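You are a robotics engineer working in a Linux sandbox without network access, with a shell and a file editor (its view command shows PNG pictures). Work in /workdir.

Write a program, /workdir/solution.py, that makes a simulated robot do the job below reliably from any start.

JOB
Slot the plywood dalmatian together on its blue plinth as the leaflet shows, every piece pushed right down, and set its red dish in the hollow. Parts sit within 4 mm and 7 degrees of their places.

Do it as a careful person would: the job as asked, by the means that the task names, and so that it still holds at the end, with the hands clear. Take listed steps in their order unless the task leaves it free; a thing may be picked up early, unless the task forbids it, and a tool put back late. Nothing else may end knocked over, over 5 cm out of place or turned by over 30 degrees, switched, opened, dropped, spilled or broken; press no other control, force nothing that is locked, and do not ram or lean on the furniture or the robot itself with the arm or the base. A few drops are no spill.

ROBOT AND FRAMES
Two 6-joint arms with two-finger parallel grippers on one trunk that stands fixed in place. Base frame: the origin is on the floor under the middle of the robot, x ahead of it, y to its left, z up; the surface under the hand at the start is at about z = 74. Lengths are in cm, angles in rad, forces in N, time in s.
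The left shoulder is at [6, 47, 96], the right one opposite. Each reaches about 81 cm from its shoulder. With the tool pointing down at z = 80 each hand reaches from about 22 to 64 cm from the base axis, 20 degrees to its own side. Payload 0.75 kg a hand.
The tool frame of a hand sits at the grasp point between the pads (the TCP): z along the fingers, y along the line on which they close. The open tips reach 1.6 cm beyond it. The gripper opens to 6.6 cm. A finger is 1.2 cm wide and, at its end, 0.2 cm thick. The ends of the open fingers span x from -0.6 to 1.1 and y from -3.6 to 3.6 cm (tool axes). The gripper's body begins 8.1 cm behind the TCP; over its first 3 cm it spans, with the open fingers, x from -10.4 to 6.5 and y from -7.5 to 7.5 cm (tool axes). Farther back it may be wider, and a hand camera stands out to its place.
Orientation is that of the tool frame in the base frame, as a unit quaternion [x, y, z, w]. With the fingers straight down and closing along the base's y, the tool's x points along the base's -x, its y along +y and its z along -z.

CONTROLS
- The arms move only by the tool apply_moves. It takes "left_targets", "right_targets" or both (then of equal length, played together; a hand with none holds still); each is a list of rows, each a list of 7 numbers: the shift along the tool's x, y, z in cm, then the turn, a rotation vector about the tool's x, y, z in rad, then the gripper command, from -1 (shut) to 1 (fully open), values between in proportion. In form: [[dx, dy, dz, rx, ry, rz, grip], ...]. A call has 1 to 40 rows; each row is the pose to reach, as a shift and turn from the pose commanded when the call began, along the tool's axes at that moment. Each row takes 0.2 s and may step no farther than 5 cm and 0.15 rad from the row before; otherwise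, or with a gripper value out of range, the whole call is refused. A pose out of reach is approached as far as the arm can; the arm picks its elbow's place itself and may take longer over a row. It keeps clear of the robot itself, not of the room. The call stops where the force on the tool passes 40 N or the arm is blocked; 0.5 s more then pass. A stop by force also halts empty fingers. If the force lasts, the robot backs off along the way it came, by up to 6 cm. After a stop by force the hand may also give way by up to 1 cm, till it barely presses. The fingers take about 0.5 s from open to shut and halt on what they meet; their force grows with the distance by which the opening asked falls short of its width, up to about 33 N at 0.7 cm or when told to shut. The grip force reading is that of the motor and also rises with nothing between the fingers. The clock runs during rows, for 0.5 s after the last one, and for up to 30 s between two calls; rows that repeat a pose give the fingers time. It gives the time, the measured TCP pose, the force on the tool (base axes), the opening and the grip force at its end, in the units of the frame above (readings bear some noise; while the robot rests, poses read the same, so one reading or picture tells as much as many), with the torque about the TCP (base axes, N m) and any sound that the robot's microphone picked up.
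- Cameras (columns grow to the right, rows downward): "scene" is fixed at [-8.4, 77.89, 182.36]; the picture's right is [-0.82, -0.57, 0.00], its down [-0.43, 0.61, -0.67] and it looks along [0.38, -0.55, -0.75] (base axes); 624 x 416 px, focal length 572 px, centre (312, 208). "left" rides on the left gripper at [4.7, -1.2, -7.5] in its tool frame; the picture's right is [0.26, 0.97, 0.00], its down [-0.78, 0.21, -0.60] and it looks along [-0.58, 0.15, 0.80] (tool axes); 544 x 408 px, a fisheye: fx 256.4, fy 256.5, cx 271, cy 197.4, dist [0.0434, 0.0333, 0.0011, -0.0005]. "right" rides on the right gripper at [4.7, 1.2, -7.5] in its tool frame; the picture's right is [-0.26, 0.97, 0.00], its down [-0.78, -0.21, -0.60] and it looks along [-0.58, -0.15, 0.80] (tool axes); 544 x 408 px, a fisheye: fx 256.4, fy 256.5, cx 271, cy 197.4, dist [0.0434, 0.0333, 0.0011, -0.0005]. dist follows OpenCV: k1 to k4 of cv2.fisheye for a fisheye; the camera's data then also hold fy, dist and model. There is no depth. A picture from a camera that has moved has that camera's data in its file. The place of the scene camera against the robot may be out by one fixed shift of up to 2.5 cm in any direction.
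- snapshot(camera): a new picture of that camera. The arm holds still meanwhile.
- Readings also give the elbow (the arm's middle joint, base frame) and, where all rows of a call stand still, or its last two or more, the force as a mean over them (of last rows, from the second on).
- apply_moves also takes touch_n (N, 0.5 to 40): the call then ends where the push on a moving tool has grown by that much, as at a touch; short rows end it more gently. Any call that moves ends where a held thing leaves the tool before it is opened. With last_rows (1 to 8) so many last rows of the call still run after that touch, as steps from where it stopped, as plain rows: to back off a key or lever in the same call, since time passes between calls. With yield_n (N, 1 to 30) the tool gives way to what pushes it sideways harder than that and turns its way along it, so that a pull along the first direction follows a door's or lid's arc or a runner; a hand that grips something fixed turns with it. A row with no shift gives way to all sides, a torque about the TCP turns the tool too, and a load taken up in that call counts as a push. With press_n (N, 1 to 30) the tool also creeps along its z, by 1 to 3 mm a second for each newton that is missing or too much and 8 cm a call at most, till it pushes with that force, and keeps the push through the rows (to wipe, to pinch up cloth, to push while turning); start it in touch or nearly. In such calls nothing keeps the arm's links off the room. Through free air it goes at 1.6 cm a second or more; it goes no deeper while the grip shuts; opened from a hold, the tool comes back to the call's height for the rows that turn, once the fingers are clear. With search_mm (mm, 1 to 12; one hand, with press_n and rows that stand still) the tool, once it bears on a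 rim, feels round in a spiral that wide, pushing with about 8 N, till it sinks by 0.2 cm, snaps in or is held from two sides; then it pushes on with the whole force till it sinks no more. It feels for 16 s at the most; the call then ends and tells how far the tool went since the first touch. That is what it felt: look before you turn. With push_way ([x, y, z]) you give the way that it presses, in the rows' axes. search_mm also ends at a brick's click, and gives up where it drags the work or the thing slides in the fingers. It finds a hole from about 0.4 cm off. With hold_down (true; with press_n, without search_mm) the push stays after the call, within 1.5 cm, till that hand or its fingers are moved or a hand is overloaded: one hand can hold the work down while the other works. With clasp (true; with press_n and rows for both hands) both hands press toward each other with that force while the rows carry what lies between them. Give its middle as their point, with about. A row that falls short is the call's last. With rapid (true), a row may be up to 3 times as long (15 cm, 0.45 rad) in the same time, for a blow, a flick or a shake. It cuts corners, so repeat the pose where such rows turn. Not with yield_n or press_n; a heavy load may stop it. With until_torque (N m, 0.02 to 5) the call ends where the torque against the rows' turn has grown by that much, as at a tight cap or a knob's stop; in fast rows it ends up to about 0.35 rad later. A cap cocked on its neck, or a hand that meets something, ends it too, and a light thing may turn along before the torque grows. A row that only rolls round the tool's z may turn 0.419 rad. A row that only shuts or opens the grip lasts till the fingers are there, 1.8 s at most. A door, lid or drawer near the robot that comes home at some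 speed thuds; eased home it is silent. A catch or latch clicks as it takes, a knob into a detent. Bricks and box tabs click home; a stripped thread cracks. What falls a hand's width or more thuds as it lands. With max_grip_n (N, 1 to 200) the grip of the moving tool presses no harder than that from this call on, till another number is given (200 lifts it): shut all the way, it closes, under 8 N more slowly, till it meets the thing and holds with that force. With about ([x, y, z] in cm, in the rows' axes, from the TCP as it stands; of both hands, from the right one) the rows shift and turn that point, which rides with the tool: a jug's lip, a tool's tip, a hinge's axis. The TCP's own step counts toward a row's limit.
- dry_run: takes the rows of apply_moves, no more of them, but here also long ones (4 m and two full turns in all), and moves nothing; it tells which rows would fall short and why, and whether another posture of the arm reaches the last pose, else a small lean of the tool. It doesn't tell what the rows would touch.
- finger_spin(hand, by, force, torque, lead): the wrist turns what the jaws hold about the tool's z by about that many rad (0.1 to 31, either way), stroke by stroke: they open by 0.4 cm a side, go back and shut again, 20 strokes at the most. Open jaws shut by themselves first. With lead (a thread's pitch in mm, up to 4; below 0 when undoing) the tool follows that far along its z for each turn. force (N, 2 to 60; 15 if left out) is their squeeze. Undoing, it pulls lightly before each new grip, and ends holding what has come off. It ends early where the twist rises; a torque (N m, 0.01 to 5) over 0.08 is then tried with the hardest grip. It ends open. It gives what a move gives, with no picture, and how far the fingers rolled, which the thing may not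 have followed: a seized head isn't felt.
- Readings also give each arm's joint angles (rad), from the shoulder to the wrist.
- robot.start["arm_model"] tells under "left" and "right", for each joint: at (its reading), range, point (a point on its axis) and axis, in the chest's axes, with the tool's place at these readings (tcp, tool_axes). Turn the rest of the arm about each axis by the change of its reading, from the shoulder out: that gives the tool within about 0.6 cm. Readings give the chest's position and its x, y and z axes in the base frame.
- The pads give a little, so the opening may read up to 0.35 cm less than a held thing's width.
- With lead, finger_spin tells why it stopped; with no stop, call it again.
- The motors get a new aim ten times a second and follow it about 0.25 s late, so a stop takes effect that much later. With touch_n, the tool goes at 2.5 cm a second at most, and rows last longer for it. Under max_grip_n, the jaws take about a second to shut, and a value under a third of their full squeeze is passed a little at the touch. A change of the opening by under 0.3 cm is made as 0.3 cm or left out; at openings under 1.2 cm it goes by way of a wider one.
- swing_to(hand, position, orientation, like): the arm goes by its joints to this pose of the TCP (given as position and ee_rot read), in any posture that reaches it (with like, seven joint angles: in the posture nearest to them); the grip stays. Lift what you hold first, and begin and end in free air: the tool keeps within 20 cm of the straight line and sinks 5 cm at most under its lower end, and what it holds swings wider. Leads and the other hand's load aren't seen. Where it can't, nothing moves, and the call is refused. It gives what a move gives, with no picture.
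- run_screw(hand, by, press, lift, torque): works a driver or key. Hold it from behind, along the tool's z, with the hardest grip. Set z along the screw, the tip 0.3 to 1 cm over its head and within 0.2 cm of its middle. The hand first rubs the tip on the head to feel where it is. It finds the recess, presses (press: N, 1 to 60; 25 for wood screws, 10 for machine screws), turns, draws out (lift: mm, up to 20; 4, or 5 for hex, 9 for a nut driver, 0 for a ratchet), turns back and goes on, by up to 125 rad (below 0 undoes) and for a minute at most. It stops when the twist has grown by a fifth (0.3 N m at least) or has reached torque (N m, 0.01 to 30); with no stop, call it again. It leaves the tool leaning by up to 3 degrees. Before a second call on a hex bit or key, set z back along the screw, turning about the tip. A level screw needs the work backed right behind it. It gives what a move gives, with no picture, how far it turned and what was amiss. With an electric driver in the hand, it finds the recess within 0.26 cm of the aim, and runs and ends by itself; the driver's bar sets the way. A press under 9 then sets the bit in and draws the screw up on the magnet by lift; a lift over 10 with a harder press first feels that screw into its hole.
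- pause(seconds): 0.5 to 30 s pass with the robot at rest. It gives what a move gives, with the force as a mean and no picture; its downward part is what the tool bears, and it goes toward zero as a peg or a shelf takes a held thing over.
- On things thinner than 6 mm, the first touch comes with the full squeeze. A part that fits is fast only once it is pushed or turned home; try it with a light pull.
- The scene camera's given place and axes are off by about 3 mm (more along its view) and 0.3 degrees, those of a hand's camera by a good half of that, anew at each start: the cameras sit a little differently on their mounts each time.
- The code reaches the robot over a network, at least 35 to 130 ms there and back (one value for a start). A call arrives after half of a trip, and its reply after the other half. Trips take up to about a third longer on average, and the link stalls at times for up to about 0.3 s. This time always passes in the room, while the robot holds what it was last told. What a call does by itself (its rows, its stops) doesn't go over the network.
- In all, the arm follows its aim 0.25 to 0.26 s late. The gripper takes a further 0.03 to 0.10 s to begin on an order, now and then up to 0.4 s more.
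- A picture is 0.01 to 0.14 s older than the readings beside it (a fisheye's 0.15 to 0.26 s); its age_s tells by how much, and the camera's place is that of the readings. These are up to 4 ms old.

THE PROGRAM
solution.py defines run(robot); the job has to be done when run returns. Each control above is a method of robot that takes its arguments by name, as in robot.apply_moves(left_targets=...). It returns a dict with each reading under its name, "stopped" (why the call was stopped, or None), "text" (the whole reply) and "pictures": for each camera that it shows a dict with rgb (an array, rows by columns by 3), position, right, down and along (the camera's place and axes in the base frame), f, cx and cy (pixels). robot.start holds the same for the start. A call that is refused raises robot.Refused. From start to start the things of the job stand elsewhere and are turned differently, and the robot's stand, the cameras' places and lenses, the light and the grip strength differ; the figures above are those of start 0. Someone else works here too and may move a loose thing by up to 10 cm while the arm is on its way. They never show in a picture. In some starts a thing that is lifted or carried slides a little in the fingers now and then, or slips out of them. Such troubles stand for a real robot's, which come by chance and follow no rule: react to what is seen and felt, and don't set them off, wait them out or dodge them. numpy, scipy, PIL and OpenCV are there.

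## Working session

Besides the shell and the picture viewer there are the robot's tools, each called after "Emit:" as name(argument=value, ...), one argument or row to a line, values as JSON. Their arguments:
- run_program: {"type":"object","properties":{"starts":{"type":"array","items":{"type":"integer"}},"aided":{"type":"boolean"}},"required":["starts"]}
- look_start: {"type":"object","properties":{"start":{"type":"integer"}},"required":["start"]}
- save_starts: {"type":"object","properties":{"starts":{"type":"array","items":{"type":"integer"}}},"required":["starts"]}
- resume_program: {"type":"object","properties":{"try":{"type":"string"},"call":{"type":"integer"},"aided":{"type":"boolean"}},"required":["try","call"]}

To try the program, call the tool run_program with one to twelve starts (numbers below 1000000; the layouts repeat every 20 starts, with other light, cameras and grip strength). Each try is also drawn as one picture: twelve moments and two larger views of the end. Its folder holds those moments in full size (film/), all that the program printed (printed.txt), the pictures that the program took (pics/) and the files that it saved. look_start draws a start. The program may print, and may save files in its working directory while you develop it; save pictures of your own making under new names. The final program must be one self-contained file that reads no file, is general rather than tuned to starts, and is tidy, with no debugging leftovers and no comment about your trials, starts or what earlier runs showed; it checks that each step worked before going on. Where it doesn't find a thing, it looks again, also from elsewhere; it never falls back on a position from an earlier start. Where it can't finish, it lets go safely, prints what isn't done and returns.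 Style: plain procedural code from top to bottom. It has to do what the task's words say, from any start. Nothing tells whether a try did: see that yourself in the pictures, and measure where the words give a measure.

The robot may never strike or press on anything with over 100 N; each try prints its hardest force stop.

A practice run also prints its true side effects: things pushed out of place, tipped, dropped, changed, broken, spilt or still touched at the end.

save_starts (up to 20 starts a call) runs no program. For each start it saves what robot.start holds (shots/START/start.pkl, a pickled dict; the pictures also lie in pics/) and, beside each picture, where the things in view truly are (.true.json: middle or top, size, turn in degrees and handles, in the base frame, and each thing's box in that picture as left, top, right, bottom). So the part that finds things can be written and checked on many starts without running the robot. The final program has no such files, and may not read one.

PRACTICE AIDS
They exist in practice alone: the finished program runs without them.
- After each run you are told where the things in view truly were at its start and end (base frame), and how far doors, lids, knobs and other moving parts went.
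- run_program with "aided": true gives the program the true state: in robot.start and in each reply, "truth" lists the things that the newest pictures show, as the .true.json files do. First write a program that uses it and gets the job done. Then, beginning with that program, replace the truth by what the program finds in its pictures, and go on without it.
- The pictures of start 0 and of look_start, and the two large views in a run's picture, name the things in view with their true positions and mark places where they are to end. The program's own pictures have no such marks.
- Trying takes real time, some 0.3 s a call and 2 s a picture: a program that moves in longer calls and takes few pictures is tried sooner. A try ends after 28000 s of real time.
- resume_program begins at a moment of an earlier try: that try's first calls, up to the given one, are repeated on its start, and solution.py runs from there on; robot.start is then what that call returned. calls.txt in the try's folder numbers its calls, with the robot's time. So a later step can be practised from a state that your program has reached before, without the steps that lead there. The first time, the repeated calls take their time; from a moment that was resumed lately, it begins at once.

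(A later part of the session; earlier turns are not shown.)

```bash
cd /workdir/dev; sed -n 1,330p p8_build.py
```

```text
# ---------------------------------------------------------------- looking

SLOT_PLAY = np.r_[0.1, 0.05, 0.05, np.radians([1.0, 0.5, 0.7])]
SEAT_PLAY = np.r_[0.04, 0.04, 0.04, np.radians([0.8, 1.5, 0.6])]
NECK_PLAY = np.r_[0.04, 0.04, 0.04, np.radians([1.4, 1.5, 1.4])]
UNSEATED = np.r_[0.12, 0.4, 0.12, np.radians([1.5, 3, 2])]
TILTED = np.r_[0.12, 0.12, 0.2, np.radians([3, 3, 0.2])]
TRUST = np.array([0.8, 0.5, 0.8, 0.8, 1, 0.6])
PINCH = pose((0.4, 0, 0.8))

# How a held piece is sought: from which pose, sunk and swung how far, within what level shift, drop and turn,
# and at what handicap.
SLIDES = [('pose', 0, 0, 0.1, 0.1, 1.5, 0), ('grasped', 0, 0, 0.1, 0.1, 1.5, 0.02),
          ('grasped', 0.35, 0, 0.08, 0.2, 2, 0.03), ('grasped', 0.7, 0, 0.08, 0.2, 2, 0.04),
          ('pose', 0, 0, 0.1, 0.1, 6, 0.08), ('pose', 0, 0, 0.15, 0.5, 6, 0.12), ('pose', 0, 0, 0.8, 0.8, 12, 0.18),
          ('grasped', 0, -40, 0.5, 0.5, 7.5, 0.18), ('grasped', 0, 40, 0.5, 0.5, 7.5, 0.18)]

# Places from which the left hand overlooks the table, with its swing and tilt; the right hand mirrors them.
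VIEWPOINTS = [((38, 32, 104), 0, -10), ((30, 14, 103), -30, 10), ((36, 4, 100), -50, 15), ((40, 14, 102), 10, -5),
              ((30, 36, 108), 10, 10), ((28, 22, 110), -10, 10), ((44, 30, 108), -30, -5), ((30, 8, 108), -20, 0)]


def other_hand(hand):
    return 'right' if hand == 'left' else 'left'


def park(robot, hand):
    approach(robot, hand, leaning((24, -38 * SENSE[hand], 104), 180, 0), 5)


def take_turn(robot, hand):
    """Gives this hand the table to itself."""
    park(robot, other_hand(hand))
    WORLD['hand'] = hand


def look_round(robot, hand, viewpoints):
    """Views from one place after another, with the hand and its load above everything on the table."""
    take_turn(robot, hand)
    side, top = -SENSE[hand], cloud_now()[:, 2].max()
    for (x, y, z), swing, tilt in viewpoints:
        T = leaning((x, side * y, z), 180 + side * swing, tilt)
        load = [cloud_of([(name, T @ PIECES[name]['pose'])])[:-1, 2].min() for name in pieces_on(hand)]
        travel(robot, hand, within_reach(hand, raised(T, max(0, top + 3 - min(load + [z - 2])))))
        yield take_view(robot, hand)


def sight(view, board):
    return bool(board in WORLD['known'] and register(view, board)) or detect(view, board)


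def find(robot, hand, board):
    """Searches for a board that isn't where it was expected. Tells whether it was found."""
    DEBUG('FIND', board, WORLD['x'][BLOCK[board]] * (1, 1, 57.3))
    loosen(board, 0.5, 2)
    for looker in (hand, other_hand(hand)) if board == 'plinth' else (hand,):
        for view in look_round(robot, looker, VIEWPOINTS[board == 'plinth':]):
            if sight(view, board):
                DEBUG('FOUND', view, WORLD['x'][BLOCK[board]] * (1, 1, 57.3))
                return True
    return False


def regain(robot, hand, board, rise):
    """Lifts the hand clear and looks for the board from there, then from elsewhere. Tells whether it was found."""
    travel(robot, hand, within_reach(hand, raised(tool_now(hand), rise)))
    return sight(take_view(robot, hand), board) or find(robot, hand, board)


def survey(robot):
    """Finds the plinth, the racks and the table's ends. Tells whether all were found."""
    views = []
    for viewpoints in (VIEWPOINTS[:4], VIEWPOINTS[4:], VIEWPOINTS):
        for hand in HANDS:
            for view in look_round(robot, hand, viewpoints):
                views.append(view)
                for board in (hand + ' rack', 'plinth'):
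                    sight(view, board)
        if len(WORLD['known']) == len(BOARDS):
            find_table_ends(views)
            DEBUG('survey', WORLD['x'][24:].reshape(3, 3) * (1, 1, 57.3), WORLD['front'], WORLD['back'])
            return True
    return False


def see_held(view, name, slides=SLIDES):
    """Fits the held piece to the view and keeps its pose in the hand. Tells whether it was found.

    It is sought as it was last seen and as it was grasped, then lower and farther off, which takes better evidence,
    and if it hardly shows at all, swung round between the pads. A piece that is mostly hidden isn't sought further.
    """
    hand, piece = view['hand'], PIECES[name]
    names = things(hands=[hand])
    k, bodies, tool, best = names.index(name), bodies_of(names), tool_now(hand), (0, None)
    level = tool @ PINCH @ pose(rotation=turn('y', np.degrees(np.arctan2(-tool[2, 0], -tool[2, 2]))))
    for start, sunk, swing, across, down, degrees, handicap in slides:
        if best[0] > (0.3 if swing else 0.97 - handicap):
            break
        bodies[k] = (bodies[k][0], level @ pose((0, 0, sunk), turn('y', swing)) @ inv(level) @ tool @ piece[start])
        sigma = np.r_[across, 0.1, down, np.radians([2 if name == 'dish' else 0.5, degrees, 0.5])]
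        result = fit(view, camera_now(hand), np.zeros(6), bodies, [k], [(level, [k], sigma)], degrees > 2 or down > 0.3)
        result['handicap'] = handicap + swing  # DEBUG
        best = max(best, (share_found(result, [k], 12) - handicap, result), key=lambda item: item[0])
        if not handicap and result['count'][k] < 12:
            break
    DEBUG('  held', view, best[1] or result, (best[1] or result)['handicap'], best[0], best[0] > 0.5 and gap(piece['grasped'], inv(tool) @ best[1]['bodies'][k][1]))
    if best[0] > 0.5:
        piece['pose'] = inv(tool) @ best[1]['bodies'][k][1]
    return best[0] > 0.5


def slide(name):
    """How far the held piece has slid between the pads since its pose in them was last sure."""
    moved = apply(PIECES[name]['grasped'] @ inv(PIECES[name]['pose']), FINGERTIP) - FINGERTIP
    return np.hypot(moved[0], moved[2])


def see_face(robot, name):
    """Holds the piece up to the other hand's camera, since its own sees it edge on. Tells whether it has turned."""
    hand, piece, shape = hand_for(name), PIECES[name], SHAPES[kind_of(name)]
    looker, side, middle = other_hand(hand), -SENSE[hand], pose((shape['low'] + shape['high']) / 2)
    spot = np.array([38, 10 * side, cloud_now()[:, 2].max() + 9])
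    T = pose(rotation=turn('z', 180 - bearing_of(tool_now(hand)[:3, 0]))) @ tool_now(hand)
    travel(robot, hand, within_reach(hand, pose(spot - (T @ piece['pose'] @ middle)[:3, 3]) @ T))
    ARMS[looker]['grip'], frame = FULL_OPENING, pose_of(name) @ middle
    travel(robot, looker, leaning(frame[:3, 3] + (0, -15 * side, 12), 180 + 90 * side, 31))
    view, camera, names = take_view(robot, looker), camera_now(looker), things(hands=[hand])
    view['free'] &= free_pixels(view['picture'], inv(tool_now(hand)) @ camera, ARMS[hand]['opening'])
    k = names.index(name)
    result = fit(view, camera, np.zeros(6), bodies_of(names), [k], [(frame, [k], spread(0.8, (1, 1, 7)))])
    turned = np.degrees(gap(frame, result['bodies'][k][1] @ middle)[5]) * (share_found(result, [k]) > 0.55)
    DEBUG('FACE', name, view, result, gap(frame, result['bodies'][k][1] @ middle), gap(piece['grasped'], piece['pose']), slide(name))
    FACES.append(dict(i=len(LOG) - 1, name=name, tool=tool_now(hand), camera=camera_now(looker), piece=dict(piece), names=names, poses=[pose_of(n) for n in names], mounts={h: ARMS[h]['mount'] for h in HANDS}, openings={h: ARMS[h]['opening'] for h in HANDS}, world=(WORLD['front'], WORLD['back'])))  # DEBUG
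    piece['pose'] = piece['pose'] @ middle @ pose(rotation=turn('z', turned)) @ inv(middle)
    see_held(take_view(robot, hand), name, [('pose', 0, 0, 0.12, 0.4, 0.3, 0)])
    piece['grasped'] = piece['pose']
    park(robot, looker)
    return abs(turned) > 1.5


def off_seat(name, T):
    """Shift and turn of a piece at T from its seat, in its own axes at its joints."""
    return gap(PIECES[name]['seat'] @ joint_frame(name), T @ joint_frame(name))


def keep_pose(name, T, trust):
    """Notes how a piece stands on the plinth. A small offset is trusted only so far, and none is below the seat."""
    off = off_seat(name, T)
    shifts = apply(T, joint_points(name)) - apply(PIECES[name]['seat'], joint_points(name))
    off *= trust if np.linalg.norm(shifts, axis=1).max() < 0.55 else 1
    up = 2 if name == 'dish' else 1
    off[up] = max(off[up], 0)
    PIECES[name]['pose'] = PIECES[name]['seat'] @ joint_frame(name) @ nudge(off) @ inv(joint_frame(name))


def off_goal(name, board, goal):
    """How far each of the piece's joints is from the goal, in the board's axes."""
    return apply(inv(board_pose(board)) @ pose_of(name), joint_points(name)) - apply(goal, joint_points(name))


def misfit(name):
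    """How far a piece stands above or beside its seat, as a share of what the job allows.

    The seats of the bone and the ears go with the head.
    """
    seat, head = PIECES[name]['seat'], PIECES['head']
    if name in ON_HEAD:
        seat = head['pose'] @ inv(head['seat']) @ seat
    off = off_goal(name, 'plinth', seat)
    off[:, 2] = np.maximum(off[:, 2], 0)
    turned = gap(seat, PIECES[name]['pose'])[3:5 if name == 'dish' else 6]
    return max(np.linalg.norm(off, axis=1).max() / 0.4, np.linalg.norm(turned) / np.radians(7))


def fault(name):
    """A piece's misfit; for the head also how far off it would carry the bone and the ears."""
    if name != 'head':
        return misfit(name)
    off = apply(PIECES[name]['pose'], HEAD_SLOTS) - apply(PIECES[name]['seat'], HEAD_SLOTS)
    return max(misfit(name), np.linalg.norm(off / (0.5, 0.33, 0.55), axis=1).max())


def far_off(names):
    """Whether any of these pieces has been seen to stand far from its seat."""
    return any(PIECES[name]['amiss'] and misfit(name) > 1.6 for name in names)


def play_of(name):
    return TILTED if name == 'dish' else UNSEATED if is_set(name) else SLOT_PLAY


def see_board(view, board, watched=(), doubtful=None):
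    """Fits a board and the pieces on it and keeps how they stand. Gives the fit or None.

    A piece that doesn't show where it should is searched for by itself, sooner if it is watched.
    The fit also gives, for each piece, its pose on the board and the share of its edges that was found.
    """
    slack = {name: NECK_PLAY if name in ('collar', 'head') else SEAT_PLAY
             for name in STEPS if board == 'plinth' and is_set(name)}
    slack.update({doubtful: play_of(doubtful)} if doubtful else {})
    result = register(view, board, slack)
    if result is None:
        return None
    bodies, result['found'], result['poses'] = result['bodies'], {}, {}
    for name in slack:
        k, trust = result['names'].index(name), 1 if name == doubtful else TRUST
        found, clear = share_found(result, [k], 12), result['count'][k] > 40
        for wider in (1, 3):
            if found < (0.7 if name in watched else 0.45 * clear):
                group = loose_group(result['names'], name, bodies[k][1], play_of(name) * wider)
                trial = fit(view, result['camera'], np.zeros(6), bodies, group[1], [group])
                DEBUG('   refit', name, found, wider, share_found(trial, [k], 12), gap(bodies[k][1] @ joint_frame(name), trial['bodies'][k][1] @ joint_frame(name)))
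                if share_found(trial, [k], 25) > max(found + 0.05 * (1 + wider), 0.55 + 0.03 * wider):
                    bodies, found, trust = trial['bodies'], share_found(trial, [k], 25), 1
        result['found'][name], result['poses'][name] = found, inv(result['board']) @ bodies[k][1]
        piece = PIECES[name]
        if found > 0.5 and is_set(name):
            keep_pose(name, result['poses'][name], trust)
            piece['amiss'] = fault(name) > piece['allowed'] + 0.15
            if piece['amiss'] and piece['done']: DEBUG('  AMISS', name, view, found, off_seat(name, piece['pose']))
        elif found > 0.5:
            piece['pose'] = result['poses'][name]
        elif clear and found < 0.35:
            piece['amiss'] = True
            DEBUG('  AMISS', name, view, found, result['count'][k])
    return result


def inspect(robot, name):
    """Looks at a piece from above its grip and from either side, till it shows well. Tells whether it is there.

    How high a set plywood piece stands shows only from the side.
    """
    hand, board, grip = hand_for(name), PIECES[name]['on'], PIECES[name]['grip']
    looks = [(0, 0, 0.62), (1, 5 * SENSE[hand], 0.58), (2, -5 * SENSE[hand], 0.55), (0, 0, 0.4)]
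    for rise, aside, least in looks[is_set(name) and name != 'dish':]:
        take_turn(robot, hand)
        ARMS[hand]['grip'] = FULL_OPENING if name == 'dish' else 2.4
        T = clear_above(hand, pose_of(name) @ grip @ pose((0, aside, 0)), lift_clear(name, grip) + rise)
        approach(robot, hand, T, 2.2)
        view = take_view(robot, hand)
        if board == 'table':
            if spot_dish(view):
                return True
            continue
        result = see_board(view, board, [name], name)
        DEBUG('placed' if board == 'plinth' else 'rack', view, result, result and result['found'][name], result and board == 'plinth' and off_seat(name, result['poses'][name]))
        if result and result['found'][name] > least:
            return True
        if result is None:
            find(robot, hand, board)
    if name == 'dish' and board == 'plinth':
        # Under the head, the dish shows only from afar.
        fits = (see_board(view, board) for looker in HANDS for view in look_round(robot, looker, VIEWPOINTS[1:4]))
        return any(result and result['found'][name] > 0.6 for result in fits)
    return False


# ---------------------------------------------------------------- pushing the plinth

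def plinth_place():
    return WORLD['x'][BLOCK['plinth']].copy()


def push(robot, hand, stroke, stance):
    """Makes one push with the shut fingertips and sees where the plinth went. Tells whether it was seen."""
    take_turn(robot, hand)
    planned, ARMS[hand]['grip'] = plinth_place(), 0
    travel(robot, hand, stroke_path(planned, stroke, stance)[0])
    if not see_board(take_view(robot, hand), 'plinth'):
        if not find(robot, hand, 'plinth'):
            return False
        if np.abs((plinth_place() - planned) * (1, 1, 15)).max() > 1.5:
            return True
        take_turn(robot, hand)
        travel(robot, hand, stroke_path(plinth_place(), stroke, stance)[0])
    before = plinth_place()
    start, *along, back = stroke_path(before, stroke, stance)[1:-1]
    if go(robot, hand, start, 1.0, touch_n=18):
        settle(robot, hand, start, [FINGERTIP], 0.3, 3)
    if np.linalg.norm(apply(start, FINGERTIP) - apply(tool_now(hand), FINGERTIP)) < 0.9:
        shove(robot, hand, [joints_to(hand, T) for T in along])
        done = np.argmin([np.linalg.norm(gap(T, tool_now(hand))[:3]) for T in along]) / (len(along) - 1) * stroke[1]
        loosen('plinth', 0.2 + 0.06 * done, 1 + 0.6 * done, shifted(before, slide_of(stroke[0], done)))
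    off = pose(back[:3, 3] - along[-1][:3, 3]) @ tool_now(hand)
    follow(robot, hand, [joints_to(hand, T) for T in (tool_now(hand), off, raised(off, 3))], free=False)
    seen = regain(robot, hand, 'plinth', 9)
    moved = np.linalg.norm((plinth_place() - before)[:2]) > 0.3 * stroke[1]
    PLAN['barred'] = [] if moved else PLAN['barred'] + [(hand, stroke[0])]
    DEBUG('PUSH', len(LOG) - 1, hand, stroke, [k for k, s in enumerate(STANCES) if s is stance], before * (1, 1, 57.3), slide_of(*stroke) * (1, 1, 57.3), np.r_[turn('z', -57.3 * before[2])[:2, :2] @ (plinth_place() - before)[:2], 57.3 * (plinth_place() - before)[2]], leeway(plinth_place()[None]))
    return seen


def arrange(robot, name):
    """Pushes the plinth to where this piece and the later ones can be set. Gives the way to set it, or None."""
    names, fresh = list(STEPS)[list(STEPS).index(name):], False
    for _ in range(40):
        if name not in PLAN.get('before', ()) or np.abs(PLAN['racks'] - WORLD['x'][RACK_BLOCKS]).max() > 1.5:
            plan_pushes(names)
            fresh = True
        chosen = next_push(name, WORLD['hand'])
        if not fresh and (chosen or best_way(name) is None):
            PLAN.clear()
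        elif chosen is None:
            break
        elif not push(robot, *chosen):
            return None
    return best_way(name)


# ---------------------------------------------------------------- taking and setting a piece

# How low the pieces are pressed that overhang the legs, where a firm push would tip the dog or its head.
LIGHT_PRESS = {'collar': -0.2, 'rump': -0.2, 'tail': -0.2, 'head': -0.2, 'bone': 0.05, 'ears': 0.1}

# Offsets from the seen place of a slot, along the piece and across it, to be tried in turn when it catches on a rim.
AIMS = [(0, 0), (0, 0), (-0.2, 0), (0.2, 0), (0, 0.13), (0, -0.13), (-0.38, 0), (0.38, 0),
        (-0.15, 0.2), (0.15, -0.2), (-0.15, -0.2), (0.15, 0.2)]


def holding(name):
    arm = ARMS[hand_for(name)]
    return arm['grip'] == 0 and arm['opening'] > (3 if name == 'dish' else 0.15)


def clearing(name):
    """An opening that lets go of the piece without touching its neighbours."""
    if name == 'dish':
```

```bash
cd /workdir/dev; sed -n 330,770p p8_build.py
```

```text
    if name == 'dish':
        return 5.8
    return 1.3 if 'rib' in name or ('legs' in name and is_set('backbone')) else 2.0


def grasp(robot, name):
    """Comes down on the piece and shuts the fingers. Tells whether they hold it."""
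    hand, piece, tip = hand_for(name), PIECES[name], pose(FINGERTIP)
    at, grip = pose_of(name), piece['grip'] @ pose((0, -ARMS[hand]['midplane'], 0))
    T = leaned_in(hand, at @ grip)
    above = within_reach(hand, raised(T, lift_clear(name, grip)))
    approach(robot, hand, above, 2.7)
    settle(robot, hand, above, [FINGERTIP], 0.45, 2)
    if go(robot, hand, T, 1.0):
        settle(robot, hand, T, [FINGERTIP], 0.15)
    DEBUG('at grip', gap(at @ grip, tool_now(hand)))
    if np.abs(gap(T @ tip, tool_now(hand) @ tip)[:3]).max() < 0.6:
        set_grip(robot, hand, 0, max_grip_n=20 if name == 'dish' else 200)
        if piece['on'] in BOARDS:
            loosen(piece['on'], 0.2, 0.6)
        if holding(name):
            # The pads draw the piece to their middle and turn it parallel to them.
            off = gap(at @ grip @ tip, tool_now(hand) @ tip) * (1, 0, 1, 0, 1, 0)
            held = inv(grip @ tip @ nudge(off) @ inv(tip))
            piece.update(on=hand, pose=held, grasped=held, done=False)
            return True
    DEBUG('NO GRASP', ARMS[hand]['opening'])
    set_grip(robot, hand, clearing(name))
    go(robot, hand, above, 1.0, free=False)
    return False


def pick(robot, name):
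    """Lifts the piece out of its slot and sees how it sits in the fingers. Tells whether it has slid far in them."""
    hand, piece = hand_for(name), PIECES[name]
    if not grasp(robot, name):
        return False
    for _ in range(2):
        go(robot, hand, raised(tool_now(hand), 2.5), 0.6, free=False)
        DEBUG('opening', ARMS[hand]['opening'])
        if not (holding(name) and see_held(take_view(robot, hand), name)):
            return False
        if slide(name) < 0.85:
            if name != 'dish':
                ARMS[hand]['midplane'] = apply(piece['pose'] @ piece['grip'], FINGERTIP)[1]
            return False
    return True


def tool_for(name, board, goal, height=0.0):
    """The tool's pose that has the held piece this high above the goal, a pose on the board."""
    return raised(board_pose(board) @ goal @ inv(PIECES[name]['pose']), height)


def held_points(name):
    return apply(PIECES[name]['pose'], joint_points(name))


def receivers_of(name, board):
    return STEPS[name][2] if board == 'plinth' else ()


def rims_of(name, board):
    return JOINTS[kind_of(name)][1] if board == 'plinth' else [1.2]


def past_rims(name, board):
    """The height under which a piece has surely passed all rims."""
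    return min(rims_of(name, board)[-1] - 0.23, 0.9 if 'legs' in name else 0.7)


def nearly_home(name, board):
    """The height under which a held piece that goes no farther is taken to be in its slot.

    The head gives way under a piece on its rim, and the backbone may stand on the rim of one pair of legs.
    """
    if name in ON_HEAD and board == 'plinth':
        return 0.45
    if name == 'backbone' and PIECES[name]['misses'] < 2:
        return past_rims(name, board)
    return max(past_rims(name, board), rims_of(name, board)[-1] - 0.7)


def lowest(name, board):
    return LIGHT_PRESS.get(name, -0.5) if board == 'plinth' else -0.5


def can_set(name, board, seat):
    """Whether the hand still holds the piece, and so that it has the reach and the room to set it there."""
    hand, others = hand_for(name), cloud_now()
    tools = [tool_for(name, board, seat, height) for height in (0, rims_of(name, board)[0] + 0.35)]
    turned = np.linalg.norm(gap(PIECES[name]['grip'], inv(PIECES[name]['pose']))[3:])
    return (holding(name) and turned < np.radians(25 if board == 'plinth' else 60)
            and arm_room(hand, tools[0], others) > -0.5 and spare_reach(hand, np.array(tools)).min() > -0.3)


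def aim(robot, name, board, seat, most_misfit=1.6):
    """Looks at the held piece and at what it slots into. Gives its seat as that now stands, or None."""
    hand, receivers = hand_for(name), receivers_of(name, board)
    if not holding(name):
        return None
    view = take_view(robot, hand)
    see_held(view, name)
    result = see_board(view, board, receivers)
    if result is None:
        DEBUG('  dog None', view)
        return None
    if not can_set(name, board, seat):
        DEBUG('  CANNOT SET', view)
        return None
    if any(PIECES[other]['amiss'] and (result['found'][other] < 0.5 or misfit(other) > most_misfit)
           for other in receivers):
        DEBUG('  RECEIVER AMISS', view)
        return None
    shifts = [apply(result['poses'][other] @ inv(PIECES[other]['seat']), point) - point
              for other, point in zip(receivers, apply(seat, joint_points(name)))]
    DEBUG('  dog', view, result, np.array(shifts).ravel()[:, None].T, off_goal(name, board, seat).ravel()[:, None].T, [round(float(result['found'][o]),2) for o in receivers])
    return pose(np.minimum(np.mean(shifts, 0), (np.inf, np.inf, 0))) @ seat if shifts else seat


def off_aim(name, goal, offset):
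    """The goal, shifted level by an offset along the held piece and across it."""
    return pose(np.r_[(goal @ inv(PIECES[name]['pose']))[:2, :2] @ offset, 0]) @ goal


def lower(robot, name, board, goal, top, bottom):
    """Lowers the held piece step by step. Gives the height at which it caught on something, or None."""
    hand, reached = hand_for(name), top
    most_force = 4.0 if len(receivers_of(name, board)) == 1 else 5.5
    for height in np.linspace(top, bottom, int(np.ceil((top - bottom) / 0.85)) + 1)[1:]:
        for attempt in range(3):
            before = reached
            target = np.clip(reached - 0.9, lowest(name, board) - 0.3, height) if attempt else height
            glide(robot, hand, tool_for(name, board, goal, target), held_points(name), free=False)
            if attempt or name == 'backbone':
                see_held(take_view(robot, hand), name)
            reached = off_goal(name, board, goal)[:, 2].max()
            DEBUG('down', target, off_goal(name, board, goal).ravel()[:, None].T, FORCE(hand))
            if reached < height + 0.25 or ARMS[hand]['force'][2] > most_force or (attempt and reached > before - 0.2):
                break
        if reached > height + 0.25 or not holding(name):
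            return reached
    return None


def feel_round(robot, hand):
    """Presses the held thing lightly on the rim that it stands on, and feels round until it sinks."""
    arm = ARMS[hand]
    reply = robot.apply_moves(**{hand + '_targets': [[0, 0, 0, 0, 0, 0, -1]] * 2}, press_n=6, search_mm=4,
                              push_way=(-arm['read'][2, :3]).tolist())
    note_readings(reply)
    forget_command(arm)
    if not reply['stopped']:
        # The spiral leaves the command off to one side; a stop at a touch brings it back to the hand.
        go(robot, hand, raised(tool_now(hand), -1.5), 0.3, free=False, touch_n=2)


def press_home(robot, name, board, goal, height):
    glide(robot, hand_for(name), tool_for(name, board, goal, height), held_points(name), free=False)
    DEBUG('press', off_goal(name, board, goal).ravel()[:, None].T, FORCE(hand_for(name)))


def ease_off(robot, name, board, seat, goal):
    """Takes the load off the piece, so that neither it nor the hand springs aside when the fingers open.

    What it is slotted into goes back sideways from where it is now, the goal, to its own seat.
    """
    hand, points = hand_for(name), held_points(name)
    aside = np.clip(off_goal(name, board, goal)[:, 1].mean(), -0.25, 0.25) if receivers_of(name, board) else 0
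    goal = pose((goal[0, 3] - seat[0, 3], aside, 0)) @ seat
    height = off_goal(name, board, goal)[:, 2].max() + 0.12
    eased = tool_for(name, board, goal, min(height, 0.15) if name in ON_HEAD else height)
    glide(robot, hand, eased, points, free=False)
    settle(robot, hand, eased, points, 0.1, 4, free=False)
    DEBUG('relaxed', off_goal(name, board, goal).ravel()[:, None].T, FORCE(hand))


def has_slid(name):
    return name != 'dish' and slide(name) > 0.18


def feed(robot, name, board, seat):
    """Feeds the held piece past one rim after the other and presses it home. Tells whether it may be let go."""
    hand, piece, rims = hand_for(name), PIECES[name], rims_of(name, board)
    travel(robot, hand, within_reach(hand, tool_for(name, board, seat, rims[0] + 2.2)))
    goal, height = aim(robot, name, board, seat), rims[0] + 0.35
    if goal is None or has_slid(name) or np.abs(off_goal(name, board, goal)[:, :2]).max() > 3:
        return False
    glide(robot, hand, tool_for(name, board, goal, height), held_points(name))
    while piece['misses'] < len(AIMS):
        goal = aim(robot, name, board, seat, 0.95 if height < rims[0] else 1.6)
        if goal is None or (has_slid(name) and (height > rims[0] or piece['misses'] > 1)):
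            return False
        goal = off_aim(name, goal, AIMS[piece['misses']])
        settle(robot, hand, tool_for(name, board, goal, height), held_points(name), 0.09, 5, hop=0.7)
        DEBUG('settled', height, off_goal(name, board, goal).ravel()[:, None].T, len(LOG))
        below = max([rim + 0.3 for rim in rims if rim + 0.7 < height] + [0])
        caught = lower(robot, name, board, goal, height, max(below, lowest(name, board)))
        if caught is None and below > 0:
            height = below
            continue
        low = nearly_home(name, board)
        if name == 'dish' and caught is not None and caught > low and holding(name):
            feel_round(robot, hand)
            DEBUG('FELT', caught, off_goal(name, board, goal).mean(0))
            caught = off_goal(name, board, goal)[:, 2].mean()
        if caught is None or caught < low:
            press_home(robot, name, board, goal, lowest(name, board))
            seen = aim(robot, name, board, seat, np.inf)
            gone = seen is None and any(PIECES[other]['amiss'] for other in receivers_of(name, board))
            goal = goal if seen is None else seen
            if gone or not holding(name) or np.abs(off_goal(name, board, goal)[:, :2]).max() > 0.55:
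                DEBUG('BESIDE')
                return False
            caught = off_goal(name, board, goal)[:, 2].max()
            if caught < low:
                ease_off(robot, name, board, seat, goal)
                return True
            DEBUG('NOT HOME', caught)
        DEBUG('MISS', caught)
        piece['misses'], height = piece['misses'] + 1, max(caught, rims[-1]) + 0.35
        glide(robot, hand, tool_for(name, board, goal, height), held_points(name), hop=0.7, free=False)
        if piece['misses'] == 5:
            break
    return False


def let_go(robot, name, board, seat):
    """Opens the fingers and draws them up off the piece."""
    hand, grip = hand_for(name), inv(PIECES[name]['pose'])
    set_grip(robot, hand, clearing(name))
    PIECES[name].update(on=board, pose=seat, amiss=False)
    go(robot, hand, raised(tool_now(hand), lift_clear(name, grip) + 1), 0.7, free=False)


def set_on(robot, name, board, seat):
    """Slots the held piece into the plinth or its rack and lets go. Tells whether it went in."""
    hand, piece = hand_for(name), PIECES[name]
    piece['misses'] = 0
    for attempt in range(5):
        if piece['misses'] == len(AIMS) or not can_set(name, board, seat):
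            break
        take_turn(robot, hand)
        if feed(robot, name, board, seat):
            let_go(robot, name, board, seat)
            return True
        if not (holding(name) and regain(robot, hand, board, 7)) or (attempt and far_off(receivers_of(name, board))):
            break
        if (has_slid(name) or (piece['misses'] == 5 and name != 'dish')) and see_face(robot, name):
            piece['misses'] = min(piece['misses'], 1)
    return False


def put_back(robot, name):
    """Returns the held piece to its rack. If it won't go into its slot, it is set down on it."""
    hand = hand_for(name)
    rack, place = hand + ' rack', racked(hand + ' rack', name)
    DEBUG('PUT BACK', name)
    if set_on(robot, name, rack, place):
        return
    if holding(name):
        T = leaned_in(hand, board_pose(rack) @ place @ PIECES[name]['grip'])
        travel(robot, hand, within_reach(hand, raised(T, 5)))
        go(robot, hand, T, 0.5, free=False, touch_n=7)
        let_go(robot, name, rack, place)
    DEBUG('LOST', name, len(LOG), tool_now(hand)[:3, 3])
    PIECES[name]['on'] = None


# ---------------------------------------------------------------- the job

def fetch(robot, name):
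    """Readies the plinth for a piece and lifts the piece from its rack. Tells whether the arm can get it there."""
    piece, way = PIECES[name], arrange(robot, name)
    DEBUG('=====', name, way and (way['tilt'], round(float(way['reach']), 1), way['grip'][:3, 3]), LAST['clock'], len(LOG))
    if way is None:
        return False
    piece.update(grip=way['grip'], seat=way['seat'])
    if not inspect(robot, name):
        piece['on'] = None
    elif spare_reach(hand_for(name), pose_of(name) @ way['grip']) > -2 and pick(robot, name):
        put_back(robot, name)
    return True


def set_upright(robot, name, press):
    """Pinches a set piece and brings it, with what it carries, squarely to its seat."""
    hand, piece, seat = hand_for(name), PIECES[name], PIECES[name]['seat']
    stack, load = next(with_load(base) for base in STEPS if name in with_load(base)), with_load(name)[1:]
    aside = (apply(piece['pose'] @ piece['grip'], FINGERTIP) - apply(seat @ piece['grip'], FINGERTIP))[1]
    if not grasp(robot, name):
        return
    for other in load:
        PIECES[other].update(on=hand, pose=piece['pose'] @ inv(seat) @ PIECES[other]['seat'])
    press_home(robot, name, 'plinth', seat, -0.3 if press else 0.05)
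    for _ in range(2):
        aim(robot, name, 'plinth', seat)
        # What leans springs back a little, so it is taken a little past upright.
        T = tool_for(name, 'plinth', pose((0, -0.3 * aside, 0)) @ seat, 0.1)
        settle(robot, hand, T, held_points(name), 0.08, free=False)
        DEBUG('upright', off_goal(name, 'plinth', seat).ravel()[:, None].T, aside)
    for other in set(stack) - {name}:
        PIECES[other].update(on='plinth', pose=PIECES[other]['seat'])
    let_go(robot, name, 'plinth', seat)


def feel_in(robot, name):
    """Pinches a piece that has come up with others standing on it, and feels it back down into its slots."""
    hand, seat = hand_for(name), PIECES[name]['seat']
    height = off_goal(name, 'plinth', seat)[:, 2].max() + 0.2
    if not grasp(robot, name):
        return
    for offset in AIMS[1:]:
        goal = off_aim(name, seat, offset)
        settle(robot, hand, tool_for(name, 'plinth', goal, height), held_points(name), 0.09, 5, free=False)
        caught = lower(robot, name, 'plinth', goal, height, 0)
        if caught is None or caught < max(height - 0.7, 0.5):
            break
    ease_off(robot, name, 'plinth', seat, seat)
    let_go(robot, name, 'plinth', seat)
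    for other in pieces_on('plinth'):
        PIECES[other]['pose'] = PIECES[other]['seat']
        PIECES[other]['done'] &= 'legs' not in other


def straighten(robot, name):
    """Pushes a piece on the plinth squarely down, or lifts it if it stands on a rim. Tells whether that can be done."""
    piece, grip = PIECES[name], regrip(name)
    height = off_goal(name, 'plinth', piece['seat'])[:, 2].max()
    lift = name in ('dish', 'bone') or height > past_rims(name, 'plinth')
    DEBUG('STRAIGHTEN', name, off_seat(name, piece['pose']), fault(name), lift, grip is not None and grip[:3, 3])
    if grip is None:
        return False
    piece['grip'] = grip
    take_turn(robot, hand_for(name))
    set_grip(robot, hand_for(name), clearing(name))
    if (lift or 'legs' in name) and any(name in STEPS[other][2] for other in pieces_on('plinth')):
        feel_in(robot, name)
    elif lift:
        pick(robot, name)
    else:
        set_upright(robot, name, height > 0.12)
    return True


def recover(robot, name):
    """Looks for a lost piece in its seat, then in its rack, or for the dish all round. Tells whether it was found."""
    piece, rack = PIECES[name], hand_for(name) + ' rack'
    piece.update(on='plinth', pose=piece['seat'])
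    if inspect(robot, name):
        return True
    piece['on'] = None
    if name != 'dish':
        piece.update(on=rack, pose=racked(rack, name))
        if not inspect(robot, name):
            piece['on'] = None
    elif any(spot_dish(view) for hand in HANDS[::-1] for view in look_round(robot, hand, VIEWPOINTS)):
        for board, place in (('plinth', piece['seat']), (rack, racked(rack, name))):
            if np.linalg.norm((board_pose(board) @ place - pose_of(name))[:3, 3] * (1, 1, 0.7)) < 1:
                piece.update(on=board, pose=place)
    piece['done'] &= piece['on'] in (None, 'plinth')
    return piece['on'] is not None


def advance(robot, name):
    """Does the next thing that a piece needs. Tells whether there was anything left to try."""
    piece = PIECES[name]
    if piece['on'] is None:
        return recover(robot, name)
    if piece['on'] in (*RACKS, 'table'):
        return fetch(robot, name)
    if piece['on'] in HANDS:
        if not set_on(robot, name, 'plinth', piece['seat']):
            put_back(robot, name)
        elif name in ON_HEAD:
            PIECES['head']['amiss'] = True
    elif not inspect(robot, name):
        piece['on'] = None
    elif fault(name) < piece['allowed']:
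        piece.update(pose=piece['seat'], done=True, amiss=False)
    elif far_off(STEPS[name][2]):
        piece['amiss'] = True
    else:
        piece.update(allowed=min(piece['allowed'] + 0.1, 0.85), amiss=True)
        return straighten(robot, name)
    return True


def undone():
    return [name for name in STEPS if PIECES[name]['amiss'] or not PIECES[name]['done']]


def assemble(robot):
    """Works through the leaflet, going back to any piece that has been disturbed since it was set."""
    passed_over = set()
    while set(undone()) - passed_over:
        name = (pieces_on('left') + pieces_on('right') + [name for name in undone() if name not in passed_over])[0]
        piece = PIECES[name]
        STEP(name)  # DEBUG
        piece['tries'] += 1
        if (piece['tries'] > 20 and piece['on'] not in HANDS) or not advance(robot, name):
            DEBUG('FAILED', name, piece['on'], piece['done'])
            if not (piece['done'] or is_set(name)):
                return
            piece.update(on='plinth', pose=piece['seat'], done=True, amiss=True)
            passed_over.add(name)


def review(robot):
    """Looks the dog over from both sides; if it doesn't show, each piece is in doubt. Tells whether all is well."""
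    DEBUG('##### review', len(LOG) - 1)
    fits = [see_board(view, 'plinth') for hand in HANDS for view in look_round(robot, hand, VIEWPOINTS[1:3])]
    for result in fits: DEBUG('review', result, result and {n: (round(float(result['found'][n]), 2), round(float(fault(n)), 1)) for n in result['found']})
    if not any(fits):
        for piece in PIECES.values():
            piece['amiss'] = True
    return not undone()


def build(robot):
    start_arms(robot.start)
    start_world()
    try:
        if survey(robot):
            assemble(robot)
            for _ in range(3):
                if not all(piece['done'] for piece in PIECES.values()) or review(robot):
                    break
                assemble(robot)
        else:
            print('Not found:', ', '.join(board for board in BOARDS if board not in WORLD['known']))
    except robot.Refused as refusal:
        print('The robot refused a move:', refusal)
    for name in pieces_on('left') + pieces_on('right'):
        put_back(robot, name)
    for hand in HANDS:
        park(robot, hand)
    print('Not done: ' + ', '.join(undone()) if undone() else 'The dog is built and its dish is set.')
    DEBUG('DONE', undone(), LAST['clock'])
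```

```bash
cd /workdir; python3 /tmp/fin.py 047; cat dev/p4_motion.py
```

```text
047_start175  back -0.50 +0.07 85.9 t0 | bone -13.21 +0.14 93.3 t0 | coll -8.97 +0.15 89.0 t0 | ears -9.38 +0.11 94.1 t0 | head -10.89 +0.12 92.3 t0 | tail 9.28 -0.09 89.1 t0
047_start178  back -0.30 +0.04 86.0 t0 | bone -12.89 +0.07 93.5 t0 | coll -8.76 +0.07 89.1 t1 | ears -9.07 +0.01 94.2 t0 | head -10.58 -0.01 92.5 t0 | tail 9.56 -0.07 89.1 t0
047_start179  back -0.50 +0.05 85.9 t0 | bone -13.05 +0.17 93.3 t0 | coll -8.93 +0.13 89.0 t0 | ears -9.23 +0.17 94.1 t0 | head -10.85 +0.13 92.3 t0 | tail 9.34 -0.08 89.1 t0
047_start180  back -0.30 +0.03 85.9 t0 | bone -12.66 -0.10 93.5 t1 | coll -8.64 -0.05 89.1 t1 | ears -8.94 -0.02 94.2 t1 | head -10.45 -0.09 92.5 t1 | tail 9.65 +0.16 88.9 t3
047_start181  back -0.40 +0.01 86.0 t0 | bone -13.00 +0.03 93.5 t0 | coll -8.80 -0.05 89.1 t1 | ears -9.20 -0.04 94.2 t0 | head -10.80 +0.09 92.5 t0 | tail 9.40 -0.06 89.1 t0
047_start182  back 27.98 +5.44 78.4 t0 | bone 25.35 -10.56 76.7 t0 | coll 37.91 +0.08 77.7 t1 | ears -36.30 -24.48 77.3 t0 | head 23.59 -3.27 78.5 t0 | tail 31.77 -1.32 78.5 t0
047_start183  back -0.36 -0.00 86.0 t0 | bone -12.92 -0.07 93.5 t0 | coll -8.74 -0.05 89.1 t1 | ears -9.15 -0.14 94.2 t0 | head -10.68 -0.10 92.5 t0 | tail 9.51 +0.14 89.1 t2
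047_start184  back -0.41 -0.01 86.0 t0 | bone -13.03 +0.03 93.5 t0 | coll -8.83 -0.01 89.1 t0 | ears -9.24 -0.02 94.2 t0 | head -10.77 +0.02 92.5 t0 | tail 9.46 +0.07 89.1 t0
047_start185  back -0.45 -0.00 86.0 t0 | bone -12.92 -0.04 93.5 t0 | coll -8.77 +0.05 89.1 t0 | ears -9.12 -0.00 94.2 t0 | head -10.69 -0.02 92.5 t0 | tail 9.53 -0.08 89.1 t3
047_start187  back -0.34 -0.12 86.0 t0 | bone -12.95 -0.05 93.5 t0 | coll -8.71 -0.05 89.1 t0 | ears -9.12 -0.04 94.2 t0 | head -10.58 -0.06 92.5 t0 | tail 9.48 -0.16 89.1 t0
047_start191  back -0.30 -0.00 85.9 t1 | bone -12.80 +0.30 93.5 t1 | coll -8.60 +0.10 89.1 t2 | ears -9.00 +0.20 94.2 t1 | head -10.50 +0.20 92.4 t1 | tail 9.60 +0.00 88.9 t1
047_start192  back -0.40 +0.02 86.0 t0 | bone -13.01 +0.08 93.5 t0 | coll -8.81 +0.06 89.1 t2 | ears -9.21 -0.02 94.2 t0 | head -10.71 +0.06 92.5 t0 | tail 9.51 -0.10 89.1 t0


# ---------------------------------------------------------------- moving the soft arms

FULL_OPENING = 6.6
FRICTION_LAG = np.array([5, 12, 5, 3, 3, 5]) * 1e-3
LEAST_MOVE = np.array([1.5, 2, 2, 3, 3, 3]) * 1e-3
JOINT_NOISE = np.array([2, 2.5, 5, 3, 4, 3]) * 1e-3
STIFFNESS = np.array([63, 200, 200, 40, 70, 20]) * 100


def note_readings(reply):
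    for hand in HANDS:
        arm = ARMS[hand]
        arm['read'] = pose(reply[hand + '_position'], Rot.from_quat(reply[hand + '_ee_rot']).as_matrix())
        arm['q'] = joints_for(hand, arm['read'])
        arm['opening'], arm['force'] = reply[hand + '_gripper_width'], reply[hand + '_force']


def start_arms(start):
    """Each joint rests off its command by a sag, and by a lag against the way it moved: 'trail' learns both."""
    for hand in HANDS:
        ARMS[hand] = {'grip': FULL_OPENING, 'trail': np.c_[np.zeros(6), FRICTION_LAG], 'residue': np.eye(4),
                      'trail doubt': np.tile(np.diag([8e-3, 2e-3]) ** 2, (6, 1, 1)), 'way': np.zeros(6),
                      'midplane': 0.0}
    note_readings(start)
    for arm in ARMS.values():
        arm['command'] = arm['q'].copy()


def learn_trail(arm, moved, swept):
    arm['trail doubt'] += np.diag([1.2e-2, 2e-3]) ** 2 * min(swept, 0.5) + np.diag([8e-4, 2e-4]) ** 2
    for j in np.nonzero(moved)[0]:
        h, P = np.array([1, -arm['way'][j]]), arm['trail doubt'][j]
        gain = P @ h / (h @ P @ h + JOINT_NOISE[j] ** 2)
        arm['trail'][j] += gain * (arm['q'][j] - arm['command'][j] - h @ arm['trail'][j])
        P -= np.outer(gain, h @ P)
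    arm['trail'][:, 1] = np.clip(arm['trail'][:, 1], 0.6 * FRICTION_LAG, 1.7 * FRICTION_LAG)


def forget_command(arm):
    """After a move that the robot ended in its own way, the command lies somewhere near the readings."""
    arm['command'], arm['trail'][:, 0] = arm['q'].copy(), 0
    arm['trail doubt'][:, 0, 0] += 12e-3 ** 2


def send(robot, hand, commands, **options):
    """Plays these joint commands, split into rows that are short enough. Tells whether they ran to their end."""
    arm = ARMS[hand]
    rows = [arm['command']]
    for q in commands:
        d = gap(chain(hand, rows[-1])[0], chain(hand, q)[0])
        n = int(max(np.linalg.norm(d[:3]) / 4, np.linalg.norm(d[3:]) / 0.12)) + 1
        rows += list(np.linspace(rows[-1], q, n + 1)[1:])
    grip = float(np.clip(2 * arm['grip'] / FULL_OPENING - 1, -1, 1))
    for first in range(1, len(rows), 40):
        base = chain(hand, arm['command'])[0]
        targets = [gap(base, chain(hand, q)[0]).tolist() + [grip] for q in rows[first:first + 40]]
        reply = robot.apply_moves(**{hand + '_targets': targets}, **options)
        note_readings(reply)
        arm['command'] = rows[first:first + 40][-1]
        if reply['stopped'] or 'as far as' in reply['text']:
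            forget_command(arm)
            return False
    return True


def follow(robot, hand, path, free=True, **options):
    """Moves the joints through these readings, leading each joint by its sag and lag."""
    arm = ARMS[hand]
    sag, lag = arm['trail'].T
    begin = last = arm['q']
    commands, slid = [arm['command']], np.zeros(6)
    for q in path:
        moves = np.abs(q - last) > LEAST_MOVE
        way = np.where(moves, np.sign(q - last), arm['way'])
        lead = np.where(moves, way * lag - sag, commands[-1] - last)
        if (way != arm['way']).any():
            commands.append(np.where(way != arm['way'], last + lead, commands[-1]))
        slid = np.where(way == arm['way'], slid, 0) + moves * np.abs(q - last)
        last, arm['way'] = np.where(moves, q, last), way
        commands.append(np.where(moves, q + lead, commands[-1]))
    arrived = send(robot, hand, commands[1:] + commands[-1:], **options)
    if arrived and free:
        slid = np.minimum(slid, np.abs(arm['q'] - begin) + 0.02 * (len(path) > 1))
        learn_trail(arm, slid > 3e-3, np.abs(arm['q'] - begin)[:3].sum())
    return arrived


def shove(robot, hand, path):
    """Moves the joints through these readings against a load, adding what level force the fingertips need."""
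    arm, force = ARMS[hand], np.zeros(2)
    sag, lag = arm['trail'].T
    for q in path + path[-1:] * 2:
        T, points, axes = chain(hand, q)
        lever = np.cross(axes, apply(T, FINGERTIP) - points)[:, :2]
        give = lever / STIFFNESS[:, None]
        arm['way'] = np.where(np.abs(q - arm['q']) > LEAST_MOVE, np.sign(q - arm['q']), arm['way'])
        command = q + arm['way'] * lag - sag + give @ force
        if not send(robot, hand, list(np.linspace(arm['command'], command, 4)[1:]) + [command]):
            return
        miss = apply(T, FINGERTIP) - apply(arm['read'], FINGERTIP)
        force += 0.8 * np.linalg.solve(lever.T @ give + 0.06 * np.eye(2), miss[:2])
        DEBUG('   shove', miss, force, FORCE(hand))
        stuck = max(np.linalg.norm(force), np.linalg.norm(arm['force'])) > 24 or abs(miss[2]) > 1.1
        if stuck or (q is path[-1] and np.linalg.norm(miss[:2]) < 0.3):
            return


def set_grip(robot, hand, opening, **options):
    ARMS[hand]['grip'] = opening
    send(robot, hand, [ARMS[hand]['command']], **options)
```

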